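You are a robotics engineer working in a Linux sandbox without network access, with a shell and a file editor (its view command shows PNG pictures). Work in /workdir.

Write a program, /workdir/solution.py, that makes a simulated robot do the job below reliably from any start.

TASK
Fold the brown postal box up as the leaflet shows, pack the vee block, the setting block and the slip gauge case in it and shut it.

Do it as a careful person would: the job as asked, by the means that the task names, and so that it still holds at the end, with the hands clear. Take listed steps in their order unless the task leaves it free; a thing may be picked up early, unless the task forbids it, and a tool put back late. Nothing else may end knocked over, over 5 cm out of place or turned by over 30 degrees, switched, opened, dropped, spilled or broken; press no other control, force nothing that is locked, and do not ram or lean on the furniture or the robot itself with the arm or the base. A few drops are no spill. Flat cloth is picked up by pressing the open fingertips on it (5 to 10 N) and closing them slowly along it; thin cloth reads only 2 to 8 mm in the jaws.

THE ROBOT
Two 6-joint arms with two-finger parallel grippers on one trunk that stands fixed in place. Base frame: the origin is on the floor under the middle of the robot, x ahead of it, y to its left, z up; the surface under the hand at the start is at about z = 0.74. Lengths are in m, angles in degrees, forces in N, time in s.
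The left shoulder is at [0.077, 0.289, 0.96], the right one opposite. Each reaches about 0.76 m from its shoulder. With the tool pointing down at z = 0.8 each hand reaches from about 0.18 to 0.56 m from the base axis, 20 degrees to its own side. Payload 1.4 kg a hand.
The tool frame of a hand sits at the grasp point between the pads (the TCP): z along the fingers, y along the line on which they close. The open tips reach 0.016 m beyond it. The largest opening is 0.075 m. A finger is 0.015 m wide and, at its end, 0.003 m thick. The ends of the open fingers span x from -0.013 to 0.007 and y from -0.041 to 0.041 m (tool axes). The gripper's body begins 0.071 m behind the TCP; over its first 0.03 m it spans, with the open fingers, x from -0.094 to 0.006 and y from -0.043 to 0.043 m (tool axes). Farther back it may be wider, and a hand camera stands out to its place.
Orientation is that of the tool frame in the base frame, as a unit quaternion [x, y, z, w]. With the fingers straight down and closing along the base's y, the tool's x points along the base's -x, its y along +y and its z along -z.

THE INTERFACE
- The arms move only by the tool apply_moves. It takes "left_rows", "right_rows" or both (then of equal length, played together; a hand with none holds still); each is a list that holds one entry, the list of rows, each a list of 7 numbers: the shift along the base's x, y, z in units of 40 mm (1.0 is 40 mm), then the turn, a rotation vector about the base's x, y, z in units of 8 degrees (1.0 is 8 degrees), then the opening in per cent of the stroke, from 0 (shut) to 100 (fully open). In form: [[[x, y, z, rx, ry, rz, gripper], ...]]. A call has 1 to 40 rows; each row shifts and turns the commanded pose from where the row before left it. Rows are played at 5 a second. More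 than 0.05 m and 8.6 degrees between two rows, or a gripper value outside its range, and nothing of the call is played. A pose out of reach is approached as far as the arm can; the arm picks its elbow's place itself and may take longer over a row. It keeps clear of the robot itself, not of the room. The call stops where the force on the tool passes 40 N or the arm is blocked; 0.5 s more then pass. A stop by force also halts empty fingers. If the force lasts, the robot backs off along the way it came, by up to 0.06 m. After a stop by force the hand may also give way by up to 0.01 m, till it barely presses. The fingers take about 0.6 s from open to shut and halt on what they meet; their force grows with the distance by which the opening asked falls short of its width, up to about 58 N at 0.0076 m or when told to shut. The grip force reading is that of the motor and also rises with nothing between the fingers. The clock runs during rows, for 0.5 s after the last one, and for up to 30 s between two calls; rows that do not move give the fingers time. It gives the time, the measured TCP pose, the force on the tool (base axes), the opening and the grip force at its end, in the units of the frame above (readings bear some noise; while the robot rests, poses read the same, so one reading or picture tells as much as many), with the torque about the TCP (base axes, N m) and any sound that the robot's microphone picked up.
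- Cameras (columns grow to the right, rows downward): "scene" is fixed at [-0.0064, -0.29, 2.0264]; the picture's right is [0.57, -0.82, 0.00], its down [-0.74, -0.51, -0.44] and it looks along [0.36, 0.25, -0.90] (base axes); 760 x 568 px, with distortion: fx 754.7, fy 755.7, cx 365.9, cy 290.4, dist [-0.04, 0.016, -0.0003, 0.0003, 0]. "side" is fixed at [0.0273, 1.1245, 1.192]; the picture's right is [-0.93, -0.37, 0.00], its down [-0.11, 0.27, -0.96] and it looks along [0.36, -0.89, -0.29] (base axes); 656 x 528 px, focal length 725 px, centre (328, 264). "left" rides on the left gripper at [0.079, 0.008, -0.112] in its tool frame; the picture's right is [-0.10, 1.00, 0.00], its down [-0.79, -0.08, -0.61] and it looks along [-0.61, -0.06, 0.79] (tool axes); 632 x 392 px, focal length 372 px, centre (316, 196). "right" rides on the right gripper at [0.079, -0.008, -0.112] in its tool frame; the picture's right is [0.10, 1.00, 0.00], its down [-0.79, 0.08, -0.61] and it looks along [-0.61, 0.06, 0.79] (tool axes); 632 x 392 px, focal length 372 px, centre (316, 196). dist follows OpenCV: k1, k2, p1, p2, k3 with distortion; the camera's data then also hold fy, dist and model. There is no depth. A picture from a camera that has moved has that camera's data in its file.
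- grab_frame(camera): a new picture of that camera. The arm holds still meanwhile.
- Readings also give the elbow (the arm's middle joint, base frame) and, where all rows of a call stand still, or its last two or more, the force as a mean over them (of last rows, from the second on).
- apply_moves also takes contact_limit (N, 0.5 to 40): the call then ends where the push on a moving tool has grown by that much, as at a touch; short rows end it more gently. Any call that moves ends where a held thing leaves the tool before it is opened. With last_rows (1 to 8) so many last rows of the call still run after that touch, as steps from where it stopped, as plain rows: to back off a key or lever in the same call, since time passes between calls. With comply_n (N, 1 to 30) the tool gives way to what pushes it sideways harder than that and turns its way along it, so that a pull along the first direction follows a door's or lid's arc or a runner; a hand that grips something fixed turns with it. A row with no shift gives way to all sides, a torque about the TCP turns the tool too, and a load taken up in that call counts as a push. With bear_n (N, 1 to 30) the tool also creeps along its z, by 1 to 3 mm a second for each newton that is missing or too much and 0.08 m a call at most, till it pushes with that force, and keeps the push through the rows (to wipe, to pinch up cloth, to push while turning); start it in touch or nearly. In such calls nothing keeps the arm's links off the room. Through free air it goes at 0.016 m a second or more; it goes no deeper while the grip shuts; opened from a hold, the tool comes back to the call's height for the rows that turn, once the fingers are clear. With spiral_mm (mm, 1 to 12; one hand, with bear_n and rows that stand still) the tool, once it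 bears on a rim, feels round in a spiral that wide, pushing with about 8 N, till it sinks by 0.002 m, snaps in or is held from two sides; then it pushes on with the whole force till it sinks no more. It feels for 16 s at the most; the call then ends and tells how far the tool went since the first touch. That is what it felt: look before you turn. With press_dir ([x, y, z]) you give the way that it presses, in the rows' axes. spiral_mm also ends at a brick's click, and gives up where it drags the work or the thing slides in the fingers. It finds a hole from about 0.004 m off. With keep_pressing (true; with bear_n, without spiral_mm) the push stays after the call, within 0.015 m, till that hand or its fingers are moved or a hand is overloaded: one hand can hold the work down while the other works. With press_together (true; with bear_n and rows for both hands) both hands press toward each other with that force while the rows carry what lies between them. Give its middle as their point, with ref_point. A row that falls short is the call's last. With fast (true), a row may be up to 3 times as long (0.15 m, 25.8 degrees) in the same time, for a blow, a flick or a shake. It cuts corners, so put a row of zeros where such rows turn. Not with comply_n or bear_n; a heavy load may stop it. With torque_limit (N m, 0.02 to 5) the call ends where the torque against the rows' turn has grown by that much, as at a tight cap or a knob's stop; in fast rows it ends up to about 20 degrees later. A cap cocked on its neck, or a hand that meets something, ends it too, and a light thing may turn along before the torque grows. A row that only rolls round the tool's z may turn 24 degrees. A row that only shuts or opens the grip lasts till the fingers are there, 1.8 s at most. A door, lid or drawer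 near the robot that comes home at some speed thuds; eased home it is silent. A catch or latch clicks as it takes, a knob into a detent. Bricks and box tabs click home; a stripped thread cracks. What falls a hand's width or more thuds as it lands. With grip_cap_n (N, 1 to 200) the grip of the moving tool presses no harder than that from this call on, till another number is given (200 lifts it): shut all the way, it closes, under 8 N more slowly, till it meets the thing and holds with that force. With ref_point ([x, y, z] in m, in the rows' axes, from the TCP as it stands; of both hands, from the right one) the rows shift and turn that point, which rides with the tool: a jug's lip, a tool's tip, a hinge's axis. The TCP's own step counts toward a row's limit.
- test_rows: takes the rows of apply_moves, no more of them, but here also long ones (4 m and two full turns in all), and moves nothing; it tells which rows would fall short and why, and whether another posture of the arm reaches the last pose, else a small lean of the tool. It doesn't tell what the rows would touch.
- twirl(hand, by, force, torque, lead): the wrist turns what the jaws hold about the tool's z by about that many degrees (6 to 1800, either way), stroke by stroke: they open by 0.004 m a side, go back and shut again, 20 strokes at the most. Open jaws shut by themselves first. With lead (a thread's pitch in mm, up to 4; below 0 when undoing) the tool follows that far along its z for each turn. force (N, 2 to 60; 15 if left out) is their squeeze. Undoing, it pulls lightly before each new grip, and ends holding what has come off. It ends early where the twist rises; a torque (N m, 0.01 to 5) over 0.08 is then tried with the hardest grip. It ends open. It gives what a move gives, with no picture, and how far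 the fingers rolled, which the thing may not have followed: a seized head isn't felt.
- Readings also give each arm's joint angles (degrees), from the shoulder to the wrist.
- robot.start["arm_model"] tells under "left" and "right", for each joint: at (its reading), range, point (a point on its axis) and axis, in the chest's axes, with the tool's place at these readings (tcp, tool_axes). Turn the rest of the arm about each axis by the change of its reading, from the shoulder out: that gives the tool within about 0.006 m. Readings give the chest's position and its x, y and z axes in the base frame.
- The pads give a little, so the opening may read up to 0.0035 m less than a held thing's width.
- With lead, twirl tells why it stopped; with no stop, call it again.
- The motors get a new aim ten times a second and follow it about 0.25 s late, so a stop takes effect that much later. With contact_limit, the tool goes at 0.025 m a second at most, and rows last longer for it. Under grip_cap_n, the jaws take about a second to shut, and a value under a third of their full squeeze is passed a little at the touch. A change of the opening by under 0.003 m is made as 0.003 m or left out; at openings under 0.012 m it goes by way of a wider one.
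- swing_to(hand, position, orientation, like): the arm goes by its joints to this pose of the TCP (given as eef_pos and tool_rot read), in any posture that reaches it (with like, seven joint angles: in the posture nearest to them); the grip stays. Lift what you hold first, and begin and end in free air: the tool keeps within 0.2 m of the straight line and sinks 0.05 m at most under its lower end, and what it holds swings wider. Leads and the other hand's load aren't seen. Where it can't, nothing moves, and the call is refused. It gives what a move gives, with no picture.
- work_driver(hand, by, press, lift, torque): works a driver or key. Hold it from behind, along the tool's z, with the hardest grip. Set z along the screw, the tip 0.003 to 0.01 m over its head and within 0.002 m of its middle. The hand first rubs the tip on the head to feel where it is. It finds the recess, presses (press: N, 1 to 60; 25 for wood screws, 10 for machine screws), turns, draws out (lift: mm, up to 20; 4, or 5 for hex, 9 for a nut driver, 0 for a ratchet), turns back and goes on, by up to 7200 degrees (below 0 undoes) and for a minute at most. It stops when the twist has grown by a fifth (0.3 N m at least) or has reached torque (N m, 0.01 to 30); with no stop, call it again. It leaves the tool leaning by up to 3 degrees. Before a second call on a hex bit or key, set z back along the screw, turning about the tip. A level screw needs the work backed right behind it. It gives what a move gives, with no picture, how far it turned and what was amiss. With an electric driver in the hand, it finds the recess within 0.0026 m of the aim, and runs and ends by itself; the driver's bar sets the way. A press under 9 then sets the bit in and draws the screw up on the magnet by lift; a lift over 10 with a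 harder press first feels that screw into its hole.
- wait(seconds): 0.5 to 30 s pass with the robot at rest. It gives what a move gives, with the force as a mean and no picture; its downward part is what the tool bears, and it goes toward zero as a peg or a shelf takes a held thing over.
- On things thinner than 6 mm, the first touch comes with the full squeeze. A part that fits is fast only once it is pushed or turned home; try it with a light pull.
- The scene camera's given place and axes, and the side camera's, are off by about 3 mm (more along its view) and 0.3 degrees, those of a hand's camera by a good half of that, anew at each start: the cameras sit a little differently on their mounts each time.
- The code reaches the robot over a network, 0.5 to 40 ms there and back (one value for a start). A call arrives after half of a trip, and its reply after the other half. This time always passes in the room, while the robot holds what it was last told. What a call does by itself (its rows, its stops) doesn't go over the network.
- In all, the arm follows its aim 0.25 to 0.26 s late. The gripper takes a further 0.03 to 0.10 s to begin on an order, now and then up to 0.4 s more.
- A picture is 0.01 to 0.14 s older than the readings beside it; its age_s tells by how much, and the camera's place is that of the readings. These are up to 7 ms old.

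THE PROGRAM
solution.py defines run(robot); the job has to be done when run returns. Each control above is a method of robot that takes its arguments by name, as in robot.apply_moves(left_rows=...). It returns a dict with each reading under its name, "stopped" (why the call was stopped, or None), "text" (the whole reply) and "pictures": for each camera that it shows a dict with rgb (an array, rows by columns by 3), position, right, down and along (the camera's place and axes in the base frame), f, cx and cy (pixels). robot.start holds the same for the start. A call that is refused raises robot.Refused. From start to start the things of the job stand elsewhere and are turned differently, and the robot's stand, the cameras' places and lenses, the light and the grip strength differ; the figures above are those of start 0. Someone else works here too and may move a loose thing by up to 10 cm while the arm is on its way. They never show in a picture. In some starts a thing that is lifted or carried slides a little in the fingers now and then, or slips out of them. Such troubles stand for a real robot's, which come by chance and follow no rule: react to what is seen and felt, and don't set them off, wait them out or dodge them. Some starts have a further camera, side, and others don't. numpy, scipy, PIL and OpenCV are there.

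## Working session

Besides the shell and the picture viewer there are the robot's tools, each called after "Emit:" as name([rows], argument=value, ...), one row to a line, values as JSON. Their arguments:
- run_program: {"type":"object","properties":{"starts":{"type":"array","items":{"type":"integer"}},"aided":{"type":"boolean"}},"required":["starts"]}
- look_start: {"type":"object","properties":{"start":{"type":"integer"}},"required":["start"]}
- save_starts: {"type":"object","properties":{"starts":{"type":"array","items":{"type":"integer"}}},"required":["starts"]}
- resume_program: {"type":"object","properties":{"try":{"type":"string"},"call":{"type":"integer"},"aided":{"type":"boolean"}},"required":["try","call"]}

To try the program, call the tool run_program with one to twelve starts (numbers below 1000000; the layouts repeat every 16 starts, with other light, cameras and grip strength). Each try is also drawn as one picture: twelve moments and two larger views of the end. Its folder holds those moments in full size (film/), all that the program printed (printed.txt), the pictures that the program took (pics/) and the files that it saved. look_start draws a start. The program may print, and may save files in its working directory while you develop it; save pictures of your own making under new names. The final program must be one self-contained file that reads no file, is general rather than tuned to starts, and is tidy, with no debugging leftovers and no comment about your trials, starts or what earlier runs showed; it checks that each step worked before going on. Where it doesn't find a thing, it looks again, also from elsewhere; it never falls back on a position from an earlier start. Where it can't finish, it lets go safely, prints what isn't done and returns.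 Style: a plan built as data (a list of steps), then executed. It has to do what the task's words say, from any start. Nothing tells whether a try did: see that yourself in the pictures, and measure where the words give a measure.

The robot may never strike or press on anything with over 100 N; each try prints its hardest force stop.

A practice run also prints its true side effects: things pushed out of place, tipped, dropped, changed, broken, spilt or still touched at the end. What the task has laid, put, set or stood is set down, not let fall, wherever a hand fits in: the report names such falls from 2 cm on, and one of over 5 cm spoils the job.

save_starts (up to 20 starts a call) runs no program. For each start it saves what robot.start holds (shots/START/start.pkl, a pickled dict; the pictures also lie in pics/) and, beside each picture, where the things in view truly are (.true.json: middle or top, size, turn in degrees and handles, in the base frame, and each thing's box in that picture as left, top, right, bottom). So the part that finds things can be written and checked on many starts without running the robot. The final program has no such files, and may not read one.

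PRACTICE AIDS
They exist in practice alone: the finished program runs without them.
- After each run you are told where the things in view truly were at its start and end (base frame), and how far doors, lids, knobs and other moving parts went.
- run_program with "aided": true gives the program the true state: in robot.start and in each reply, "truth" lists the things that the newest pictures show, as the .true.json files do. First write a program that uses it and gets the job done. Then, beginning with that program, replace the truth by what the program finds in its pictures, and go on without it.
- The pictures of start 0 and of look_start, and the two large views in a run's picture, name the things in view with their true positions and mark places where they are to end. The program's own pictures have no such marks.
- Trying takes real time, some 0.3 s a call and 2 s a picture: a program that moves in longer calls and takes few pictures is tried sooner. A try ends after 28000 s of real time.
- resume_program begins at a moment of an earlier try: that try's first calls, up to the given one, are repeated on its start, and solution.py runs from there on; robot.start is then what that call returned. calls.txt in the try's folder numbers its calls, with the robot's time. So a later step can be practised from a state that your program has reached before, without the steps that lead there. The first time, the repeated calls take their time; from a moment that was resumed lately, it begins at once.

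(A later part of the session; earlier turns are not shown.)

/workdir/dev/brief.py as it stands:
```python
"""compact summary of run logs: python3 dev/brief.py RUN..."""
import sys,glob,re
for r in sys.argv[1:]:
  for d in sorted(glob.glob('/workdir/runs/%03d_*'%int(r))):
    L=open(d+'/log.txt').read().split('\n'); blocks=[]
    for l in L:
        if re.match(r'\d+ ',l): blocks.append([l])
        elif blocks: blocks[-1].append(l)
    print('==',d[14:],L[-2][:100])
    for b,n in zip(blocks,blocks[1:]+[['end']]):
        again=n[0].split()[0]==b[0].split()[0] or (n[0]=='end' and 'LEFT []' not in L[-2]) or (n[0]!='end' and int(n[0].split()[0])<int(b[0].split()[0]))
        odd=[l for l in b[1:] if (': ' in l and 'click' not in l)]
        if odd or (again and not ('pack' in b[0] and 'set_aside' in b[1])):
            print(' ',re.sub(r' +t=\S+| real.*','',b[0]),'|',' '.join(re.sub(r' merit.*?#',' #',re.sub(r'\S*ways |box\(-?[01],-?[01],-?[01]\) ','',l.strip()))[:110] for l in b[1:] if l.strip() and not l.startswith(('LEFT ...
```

Emit:
run_program(starts=[0,2,6,13], aided=true)

```text
start 0: the program ran to its end; ended at 1114 s after 527 calls; force stops 3, the hardest at 58 N; side effects: none; picture: runs/087_start0/film.png
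truly, at the start (base frame, m): brown postal box middle [0.37, 0.101, 0.741], turned 39.0 degrees; vee block middle [0.513, -0.14, 0.752], turned -109.0 degrees; brown postal box inside top [0.369, 0.102, 0.743], turned 39.0 degrees; setting block middle [0.63, -0.214, 0.75], turned -19.0 degrees; slip gauge case middle [0.442, -0.224, 0.751], turned 87.0 degrees; brown postal box left side middle [0.292, 0.038, 0.741], turned to 0.0 degrees (shut 90.0, open 0.0); brown postal box back wall middle [0.314, 0.171, 0.741], turned to -0.0 degrees (shut 90.0, open 0.0); brown postal box left back ear middle [0.236, 0.108, 0.741], turned to 0.0 degrees (shut 90.0, open 0.0); brown postal box front wall middle [0.427, 0.03, 0.741], turned to -0.0 degrees (shut 90.0, open 0.0); brown postal box left front ear middle [0.349, -0.034, 0.741], turned to 0.0 degrees (shut 90.0, open 0.0); brown postal box right side middle [0.449, 0.163, 0.741], turned to 0.0 degrees (shut 90.0, open 0.0); brown postal box lid middle [0.26, 0.238, 0.741], turned to 0.0 degrees (shut 90.0, open 0.0); brown postal box left lid wing middle [0.188, 0.183, 0.741], turned to 0.0 degrees (shut 90.0, open 0.0); brown postal box wall top middle [0.441, 0.012, 0.741], turned to 0.0 degrees (shut 90.0, open 0.0); brown postal box right back ear middle [0.393, 0.233, 0.741], turned to 0.0 degrees (shut 90.0, open 0.0); brown postal box inner wall middle [0.455, -0.005, 0.741], turned to 0.0 degrees (shut 90.0, open 0.0)
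truly, at the end (base frame, m): brown postal box middle [0.401, 0.088, 0.741], turned -19.0 degrees; vee block middle [0.427, 0.053, 0.755], turned -108.0 degrees; brown postal box inside top [0.401, 0.09, 0.743], turned -19.0 degrees; setting block middle [0.354, 0.075, 0.753], turned -17.0 degrees; slip gauge case middle [0.41, 0.118, 0.754], turned -19.0 degrees; brown postal box left back ear middle [0.366, 0.172, 0.76], turned to 90.7 degrees (shut 90.0, open 0.0); brown postal box back wall middle [0.424, 0.157, 0.761], turned to 88.1 degrees (shut 90.0, open 0.0); brown postal box left lid wing middle [0.33, 0.117, 0.762], turned to 93.2 degrees (shut 90.0, open 0.0); brown postal box left side middle [0.323, 0.114, 0.761], turned to 89.5 degrees (shut 90.0, open 0.0); brown postal box lid middle [0.403, 0.094, 0.776], turned to 94.8 degrees (shut 90.0, open 0.0); brown postal box right back ear middle [0.479, 0.133, 0.76], turned to 91.0 degrees (shut 90.0, open 0.0); brown postal box wall top middle [0.379, 0.023, 0.779], turned to 91.4 degrees (shut 90.0, open 0.0); brown postal box front wall middle [0.378, 0.02, 0.761], turned to 89.2 degrees (shut 90.0, open 0.0); brown postal box right front ear middle [0.434, 0.005, 0.76], turned to 89.5 degrees (shut 90.0, open 0.0); brown postal box inner wall middle [0.38, 0.027, 0.761], turned to 87.5 degrees (shut 90.0, open 0.0); brown postal box left front ear middle [0.324, 0.042, 0.76], turned to 89.5 degrees (shut 90.0, open 0.0)
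truly, parts that move: brown postal box left side turns from 90 (shut) to 0 (open) degrees: 0 at the start, -0.8 to 163.1 on the way, 89.5 at the end; brown postal box back wall turns from 90 (shut) to 0 (open) degrees: -0 at the start, -0.3 to 90.7 on the way, 88.1 at the end; brown postal box left back ear turns from 90 (shut) to 0 (open) degrees: 0 at the start, -78.8 to 90.7 on the way, 90.7 at the end; brown postal box front wall turns from 90 (shut) to 0 (open) degrees: -0 at the start, -0 to 90.9 on the way, 89.2 at the end; brown postal box left front ear turns from 90 (shut) to 0 (open) degrees: 0 at the start, -78.8 to 94.6 on the way, 89.5 at the end; brown postal box right side turns from 90 (shut) to 0 (open) degrees: 0 at the start, 0 to 163.2 on the way, 89.1 at the end; brown postal box lid turns from 90 (shut) to 0 (open) degrees: 0 at the start, -1.5 to 94.8 on the way, 94.8 at the end; brown postal box left lid wing turns from 90 (shut) to 0 (open) degrees: 0 at the start, -0.1 to 172 on the way, 93.2 at the end
left: []

start 2: the program ran to its end; ended at 782 s after 340 calls; force stops 2, the hardest at 41 N; side effects: none; picture: runs/087_start2/film.png
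truly, at the start (base frame, m): brown postal box middle [0.536, 0.079, 0.741], turned 134.0 degrees; vee block middle [0.641, -0.194, 0.752], turned 4.0 degrees; brown postal box inside top [0.535, 0.078, 0.743], turned 134.0 degrees; setting block middle [0.576, -0.113, 0.75], turned 121.0 degrees; slip gauge case middle [0.718, -0.002, 0.751], turned 96.0 degrees; brown postal box right back ear middle [0.402, 0.088, 0.741], turned to 0.0 degrees (shut 90.0, open 0.0); brown postal box lid flap middle [0.352, -0.101, 0.741], turned to -0.0 degrees (shut 90.0, open 0.0); brown postal box right lid wing middle [0.345, 0.019, 0.741], turned to 0.0 degrees (shut 90.0, open 0.0); brown postal box right side middle [0.466, 0.151, 0.741], turned to 0.0 degrees (shut 90.0, open 0.0); brown postal box lid middle [0.41, -0.044, 0.741], turned to -0.0 degrees (shut 90.0, open 0.0); brown postal box left lid wing middle [0.472, -0.111, 0.741], turned to 0.0 degrees (shut 90.0, open 0.0); brown postal box back wall middle [0.471, 0.016, 0.741], turned to -0.0 degrees (shut 90.0, open 0.0); brown postal box right front ear middle [0.532, 0.215, 0.741], turned to -0.0 degrees (shut 90.0, open 0.0); brown postal box left back ear middle [0.542, -0.056, 0.741], turned to 0.0 degrees (shut 90.0, open 0.0); brown postal box front wall middle [0.601, 0.142, 0.741], turned to -0.0 degrees (shut 90.0, open 0.0); brown postal box wall top middle [0.617, 0.158, 0.741], turned to -0.0 degrees (shut 90.0, open 0.0)
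truly, at the end (base frame, m): brown postal box middle [0.404, 0.125, 0.742], turned 22.0 degrees; vee block middle [0.641, -0.194, 0.752], turned 4.0 degrees; brown postal box inside top [0.403, 0.126, 0.743], turned 22.0 degrees; setting block middle [0.541, -0.194, 0.75], turned 134.0 degrees; slip gauge case middle [0.655, -0.106, 0.751], turned 91.0 degrees; brown postal box lid flap middle [0.308, 0.363, 0.742], turned to 0.0 degrees (shut 90.0, open 0.0); brown postal box lid middle [0.338, 0.288, 0.742], turned to 0.0 degrees (shut 90.0, open 0.0); brown postal box right lid wing middle [0.421, 0.325, 0.742], turned to 0.0 degrees (shut 90.0, open 0.0); brown postal box left lid wing middle [0.253, 0.257, 0.742], turned to 0.0 degrees (shut 90.0, open 0.0); brown postal box back wall middle [0.37, 0.209, 0.741], turned to -0.0 degrees (shut 90.0, open 0.0); brown postal box right back ear middle [0.433, 0.214, 0.76], turned to 80.5 degrees (shut 90.0, open 0.0); brown postal box left back ear middle [0.323, 0.168, 0.76], turned to 84.9 degrees (shut 90.0, open 0.0); brown postal box right side middle [0.479, 0.155, 0.761], turned to 90.6 degrees (shut 90.0, open 0.0); brown postal box left side middle [0.329, 0.094, 0.761], turned to 91.2 degrees (shut 90.0, open 0.0); brown postal box left front ear middle [0.376, 0.039, 0.76], turned to 87.7 degrees (shut 90.0, open 0.0); brown postal box inner wall middle [0.433, 0.052, 0.786], turned to 72.6 degrees (shut 90.0, open 0.0)
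truly, parts that move: brown postal box right back ear turns from 90 (shut) to 0 (open) degrees: 0 at the start, -66.5 to 80.7 on the way, 80.5 at the end; brown postal box lid flap turns from 90 (shut) to 0 (open) degrees: -0 at the start, -0 to -0 on the way, 0 at the end; brown postal box right lid wing turns from 90 (shut) to 0 (open) degrees: 0 at the start, 0 to 0 on the way, 0 at the end; brown postal box right side turns from 90 (shut) to 0 (open) degrees: 0 at the start, 0 to 161 on the way, 90.6 at the end; brown postal box lid turns from 90 (shut) to 0 (open) degrees: -0 at the start, -0.1 to 0.4 on the way, 0 at the end; brown postal box left lid wing turns from 90 (shut) to 0 (open) degrees: 0 at the start, 0 to 0 on the way, 0 at the end; brown postal box back wall turns from 90 (shut) to 0 (open) degrees: -0 at the start, -0.2 to 0.1 on the way, -0 at the end; brown postal box right front ear turns from 90 (shut) to 0 (open) degrees: -0 at the start, -67.4 to 100.4 on the way, 87.3 at the end
left: ['roll the inner wall over']

start 6: the program ran to its end; ended at 665 s after 350 calls; force stops 0; side effects: none; picture: runs/087_start6/film.png
truly, at the start (base frame, m): brown postal box middle [0.359, 0.158, 0.741], turned -47.0 degrees; vee block middle [0.534, 0.017, 0.752], turned -32.0 degrees; brown postal box inside top [0.36, 0.159, 0.743], turned -47.0 degrees; setting block middle [0.544, -0.197, 0.75], turned 86.0 degrees; slip gauge case middle [0.636, 0.139, 0.751], turned 136.0 degrees; brown postal box left side middle [0.29, 0.232, 0.741], turned to 0.0 degrees (shut 90.0, open 0.0); brown postal box left front ear middle [0.223, 0.169, 0.741], turned to 0.0 degrees (shut 90.0, open 0.0); brown postal box right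 front ear middle [0.36, 0.022, 0.741], turned to 0.0 degrees (shut 90.0, open 0.0); brown postal box inner wall middle [0.26, 0.066, 0.741], turned to 0.0 degrees (shut 90.0, open 0.0); brown postal box front wall middle [0.292, 0.096, 0.741], turned to -0.0 degrees (shut 90.0, open 0.0); brown postal box wall top middle [0.276, 0.081, 0.741], turned to 0.0 degrees (shut 90.0, open 0.0); brown postal box left back ear middle [0.357, 0.293, 0.741], turned to 0.0 degrees (shut 90.0, open 0.0); brown postal box back wall middle [0.425, 0.22, 0.741], turned to -0.0 degrees (shut 90.0, open 0.0); brown postal box right side middle [0.427, 0.084, 0.741], turned to 0.0 degrees (shut 90.0, open 0.0); brown postal box left lid wing middle [0.428, 0.346, 0.741], turned to 0.0 degrees (shut 90.0, open 0.0); brown postal box right back ear middle [0.493, 0.146, 0.741], turned to 0.0 degrees (shut 90.0, open 0.0)
truly, at the end (base frame, m): brown postal box middle [0.36, 0.092, 0.742], turned -35.0 degrees; vee block middle [0.534, 0.017, 0.752], turned -32.0 degrees; brown postal box inside top [0.361, 0.093, 0.743], turned -35.0 degrees; setting block middle [0.544, -0.197, 0.75], turned 86.0 degrees; slip gauge case middle [0.636, 0.139, 0.751], turned 136.0 degrees; brown postal box left lid wing middle [0.389, 0.29, 0.742], turned to 0.0 degrees (shut 90.0, open 0.0); brown postal box left back ear middle [0.351, 0.184, 0.761], turned to 84.3 degrees (shut 90.0, open 0.0); brown postal box lid middle [0.462, 0.236, 0.742], turned to 0.0 degrees (shut 90.0, open 0.0); brown postal box lid flap middle [0.509, 0.302, 0.742], turned to 0.0 degrees (shut 90.0, open 0.0); box leaflet middle [0.583, 0.497, 0.873], turned -49.0 degrees; brown postal box left side middle [0.293,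 0.139, 0.761], turned to 88.4 degrees (shut 90.0, open 0.0); brown postal box back wall middle [0.412, 0.166, 0.742], turned to -0.0 degrees (shut 90.0, open 0.0); brown postal box right front ear middle [0.378, -0.033, 0.76], turned to -14.2 degrees (shut 90.0, open 0.0); brown postal box inner wall middle [0.282, -0.018, 0.742], turned to -0.0 degrees (shut 90.0, open 0.0); brown postal box right back ear middle [0.45, 0.115, 0.76], turned to 81.4 degrees (shut 90.0, open 0.0); brown postal box wall top middle [0.294, 0.0, 0.742], turned to -0.0 degrees (shut 90.0, open 0.0)
truly, parts that move: brown postal box left side turns from 90 (shut) to 0 (open) degrees: 0 at the start, 0 to 154 on the way, 88.4 at the end; brown postal box left front ear turns from 90 (shut) to 0 (open) degrees: 0 at the start, -43.4 to 0 on the way, -35 at the end; brown postal box right front ear turns from 90 (shut) to 0 (open) degrees: 0 at the start, -66.2 to 76.1 on the way, -14.2 at the end; brown postal box inner wall turns from 90 (shut) to 0 (open) degrees: 0 at the start, 0 to 0 on the way, -0 at the end; brown postal box front wall turns from 90 (shut) to 0 (open) degrees: -0 at the start, -0 to 0.2 on the way, 0.2 at the end; brown postal box wall top turns from 90 (shut) to 0 (open) degrees: 0 at the start, 0 to 0 on the way, -0 at the end; brown postal box left back ear turns from 90 (shut) to 0 (open) degrees: 0 at the start, -46.4 to 84.3 on the way, 84.3 at the end; brown postal box back wall turns from 90 (shut) to 0 (open) degrees: -0 at the start, -0.2 to 0.3 on the way, -0 at the end
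left: ['turn the front ear- in']

start 13: the program ran to its end; ended at 1267 s after 679 calls; force stops 0; side effects: none; picture: runs/087_start13/film.png
truly, at the start (base frame, m): brown postal box middle [0.387, 0.067, 0.741], turned -58.0 degrees; vee block middle [0.435, -0.087, 0.752], turned -70.0 degrees; brown postal box inside top [0.389, 0.067, 0.743], turned -58.0 degrees; setting block middle [0.521, -0.191, 0.75], turned 27.0 degrees; slip gauge case middle [0.309, -0.175, 0.751], turned -102.0 degrees; brown postal box left side middle [0.334, 0.152, 0.741], turned to 0.0 degrees (shut 90.0, open 0.0); brown postal box left front ear middle [0.257, 0.103, 0.741], turned to 0.0 degrees (shut 90.0, open 0.0); brown postal box front wall middle [0.31, 0.019, 0.741], turned to -0.0 degrees (shut 90.0, open 0.0); brown postal box wall top middle [0.291, 0.007, 0.741], turned to 0.0 degrees (shut 90.0, open 0.0); brown postal box left back ear middle [0.411, 0.199, 0.741], turned to 0.0 degrees (shut 90.0, open 0.0); brown postal box inner wall middle [0.273, -0.005, 0.741], turned to 0.0 degrees (shut 90.0, open 0.0); brown postal box right front ear middle [0.363, -0.067, 0.741], turned to 0.0 degrees (shut 90.0, open 0.0); brown postal box back wall middle [0.465, 0.114, 0.741], turned to -0.0 degrees (shut 90.0, open 0.0); brown postal box right side middle [0.441, -0.019, 0.741], turned to 0.0 degrees (shut 90.0, open 0.0); brown postal box left lid wing middle [0.491, 0.238, 0.741], turned to 0.0 degrees (shut 90.0, open 0.0); brown postal box right back ear middle [0.517, 0.029, 0.741], turned to 0.0 degrees (shut 90.0, open 0.0)
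truly, at the end (base frame, m): brown postal box middle [0.402, 0.075, 0.741], turned -13.0 degrees; vee block middle [0.422, 0.04, 0.755], turned -103.0 degrees; brown postal box inside top [0.402, 0.077, 0.743], turned -13.0 degrees; setting block middle [0.364, 0.056, 0.753], turned -9.0 degrees; slip gauge case middle [0.404, 0.113, 0.754], turned -13.0 degrees; brown postal box left back ear middle [0.36, 0.155, 0.76], turned to 89.2 degrees (shut 90.0, open 0.0); brown postal box back wall middle [0.419, 0.146, 0.761], turned to 86.7 degrees (shut 90.0, open 0.0); brown postal box left lid wing middle [0.328, 0.097, 0.765], turned to 92.3 degrees (shut 90.0, open 0.0); brown postal box left side middle [0.322, 0.094, 0.761], turned to 90.2 degrees (shut 90.0, open 0.0); brown postal box wall top middle [0.386, 0.008, 0.78], turned to 80.0 degrees (shut 90.0, open 0.0); brown postal box lid middle [0.403, 0.082, 0.779], turned to 93.6 degrees (shut 90.0, open 0.0); brown postal box right back ear middle [0.476, 0.128, 0.76], turned to 89.2 degrees (shut 90.0, open 0.0); brown postal box front wall middle [0.385, 0.005, 0.761], turned to 89.3 degrees (shut 90.0, open 0.0); brown postal box left front ear middle [0.329, 0.022, 0.76], turned to 89.5 degrees (shut 90.0, open 0.0); brown postal box inner wall middle [0.387, 0.012, 0.762], turned to 98.8 degrees (shut 90.0, open 0.0); brown postal box lid flap middle [0.388, 0.016, 0.764], turned to 85.6 degrees (shut 90.0, open 0.0)
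truly, parts that move: brown postal box left side turns from 90 (shut) to 0 (open) degrees: 0 at the start, -0.1 to 159.1 on the way, 90.2 at the end; brown postal box left front ear turns from 90 (shut) to 0 (open) degrees: 0 at the start, -60.6 to 94.2 on the way, 89.5 at the end; brown postal box front wall turns from 90 (shut) to 0 (open) degrees: -0 at the start, -0 to 90.9 on the way, 89.3 at the end; brown postal box wall top turns from 90 (shut) to 0 (open) degrees: 0 at the start, 0 to 98.6 on the way, 80 at the end; brown postal box left back ear turns from 90 (shut) to 0 (open) degrees: 0 at the start, -62.5 to 89.2 on the way, 89.2 at the end; brown postal box inner wall turns from 90 (shut) to 0 (open) degrees: 0 at the start, 0 to 110.3 on the way, 98.8 at the end; brown postal box right front ear turns from 90 (shut) to 0 (open) degrees: 0 at the start, -70.6 to 94.4 on the way, 89.5 at the end; brown postal box back wall turns from 90 (shut) to 0 (open) degrees: -0 at the start, -0.2 to 90.7 on the way, 86.7 at the end
left: []
```

```bash
cd /workdir && ls -d runs/* | tail -4 && python3 dev/brief.py 87 88 89 90 | cut -c1-260
```

```text
runs/087_start0
runs/087_start13
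runs/087_start2
runs/087_start6
== 087_start0 LEFT [] t=1114 real=1509
  1 lift the back ear- call=22 | left room 20 #24 (379,101,39) sight v12 corr (3,-1,0) => i13 box(-7,4,0) peak 24
  1 lift the back ear- call=37 | left room 14 #24 (371,100,39) sight v16 corr (-6,4,-0) => i17 peak 25
  1 lift the back ear- call=52 | left room 20 #24 (372,100,39) => i21 peak 25
  5 lift the front ear+ call=125 | left room 14 #12 (388,92,126) => i46 fe+=45 peak 28
  8 crease the side+ call=178 | left room 18 #14 (390,88,129) crease the side+: stopped in row 25 (left hand): the force on the tool passed its limit at 40 N (the readings  => i62 box(-18,-3,-2) peak 7
  8 crease the side+ call=191 | left room 14 #4 (403,76,127) crease the side+: stopped in row 22 (left hand): the force on the tool passed its limit at 41 N (the readings  => i66 box(-17,-2,-1) peak 10
  16 roll the inner wall over call=324 | right room 18 #5 (408,61,22) roll the inner wall over: stopped in row 20 (right hand): the force on the tool passed its limit at 58 N (the  => i117 box(1,2,-0) tp=20 in=16 peak 22
  16 roll the inner wall over call=342 | right room 18 #5 (408,63,22) => i121 fr=89 tp=76 in=102 peak 24
== 087_start13 LEFT [] t=1267 real=1609
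  0 find the blank and the items call=0 | find the blank and the items: the vee block is not in sight => i18 box(2,1,1) peak 10
  1 lift the back ear- call=63 | set_aside.by_grip right vee block room 24 #39 (384,68,-59) set_aside.by_grip right vee block room 24 #39 (384,68,-59) set_aside.by_grip right vee block room 24 #10 (384,68,-59) set_aside.by_grip right vee block room 24 #39 (384
  5 lift the front ear+ call=270 | right room 20 #14 (363,69,-47) => i114 fe+=34 peak 25
  16 roll the inner wall over call=448 | right room 18 #5 (408,61,23) => i178 fr=52 tp=25 in=14 peak 21
  26 pack the setting block call=612 | right setting block room 19 #41 (402,74,-13) pack the setting block: the fingers did not close on the item => i238 peak 9
== 087_start2 LEFT ['roll the inner wall over'] t=782 real=1020
  1 lift the back ear- call=22 | set_aside.by_touch right setting block room 33 #47 (534,83,134) set_aside.by_touch left slip gauge case room 21 #33 (534,83,134) left room 16 #100 (534,83,134) => i18 box(-8,-8,4) peak 13 right room 21 #14 (411,110,138) sight v
  11 turn the front ear- in call=205 | left room 30 #14 (398,113,-33) => i77 box(2,-3,0) peak 5 right room 9 #9 (403,128,24) sight v80 corr (3,-1,-1) => i81 fe-=76 peak 17
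  16 roll the inner wall over call=284 | right room 16 #5 (407,128,23) roll the inner wall over: stopped in row 20 (right hand): the force on the tool passed its limit at 41 N (the  => i105 box(-3,1,0) tp=20 in=16 peak 24
  16 roll the inner wall over call=300 | right room 16 #5 (404,128,23) sight v108 corr (3,-2,0) => i109 box(0,-2,-1) tp=52 in=64 peak 22
  16 roll the inner wall over call=313 | right room 16 #4 (405,126,22) => i113 box(1,-2,0) tp=32 in=73 peak 24
  16 roll the inner wall over call=326 | right room 16 #5 (407,125,22) roll the inner wall over: stopped in row 21 (right hand): the force on the tool passed its limit at 40 N (the  => i117 box(-3,1,0) peak 22
== 087_start6 LEFT ['turn the front ear- in'] t=665 real=735
  1 lift the back ear- call=22 | left room 13 #12 (356,155,-47) => i13 box(-1,3,1) be-=9 peak 25
  11 turn the front ear- in call=178 | set_aside.by_grip right vee block room 25 #20 (360,92,-35) set_aside.by_grip right vee block room 25 #20 (360,92,-35) set_aside.by_grip right vee block room 25 #20 (360,92,-35) set_aside.by_grip right vee block room 25 #2
  11 turn the front ear- in call=221 | set_aside.by_grip right vee block room 25 #20 (360,92,-35) set_aside.by_grip right vee block room 25 #20 (360,92,-35) set_aside.by_grip right vee block room 25 #20 (360,92,-35) set_aside.by_grip right vee block room 25 #2
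  11 turn the front ear- in call=264 | set_aside.by_grip right vee block room 31 #24 (360,92,-35) set_aside.by_grip right vee block room 31 #24 (360,92,-35) set_aside.by_grip right vee block room 31 #24 (360,92,-35) set_aside.by_grip right vee block room 31 #2
  11 turn the front ear- in call=307 | set_aside.by_grip right vee block room 25 #20 (360,92,-35) set_aside.by_grip right vee block room 25 #20 (360,92,-35) set_aside.by_grip right vee block room 25 #20 (360,92,-35) set_aside.by_grip right vee block room 25 #2
```

```bash
cd /workdir; ls; ls dev; wc -l dev/*.py
```

```text
__pycache__
dev
geo.py
pics
runs
shots
solution.py
start0
util.py
v
__pycache__
brief.py
cal15.pk
core.py
feas.py
finding.py
ident.py
job.py
maps.py
mock.py
model.py
mont.py
motion.py
moves.py
old
replay.py
shape.py
state.py
vision.py
xp.py
    14 dev/brief.py
   168 dev/core.py
    14 dev/feas.py
   112 dev/finding.py
    41 dev/ident.py
   408 dev/job.py
    14 dev/maps.py
    52 dev/mock.py
   151 dev/model.py
    18 dev/mont.py
   395 dev/motion.py
   336 dev/moves.py
    10 dev/replay.py
    63 dev/shape.py
    21 dev/state.py
   296 dev/vision.py
   110 dev/xp.py
  2223 total
```

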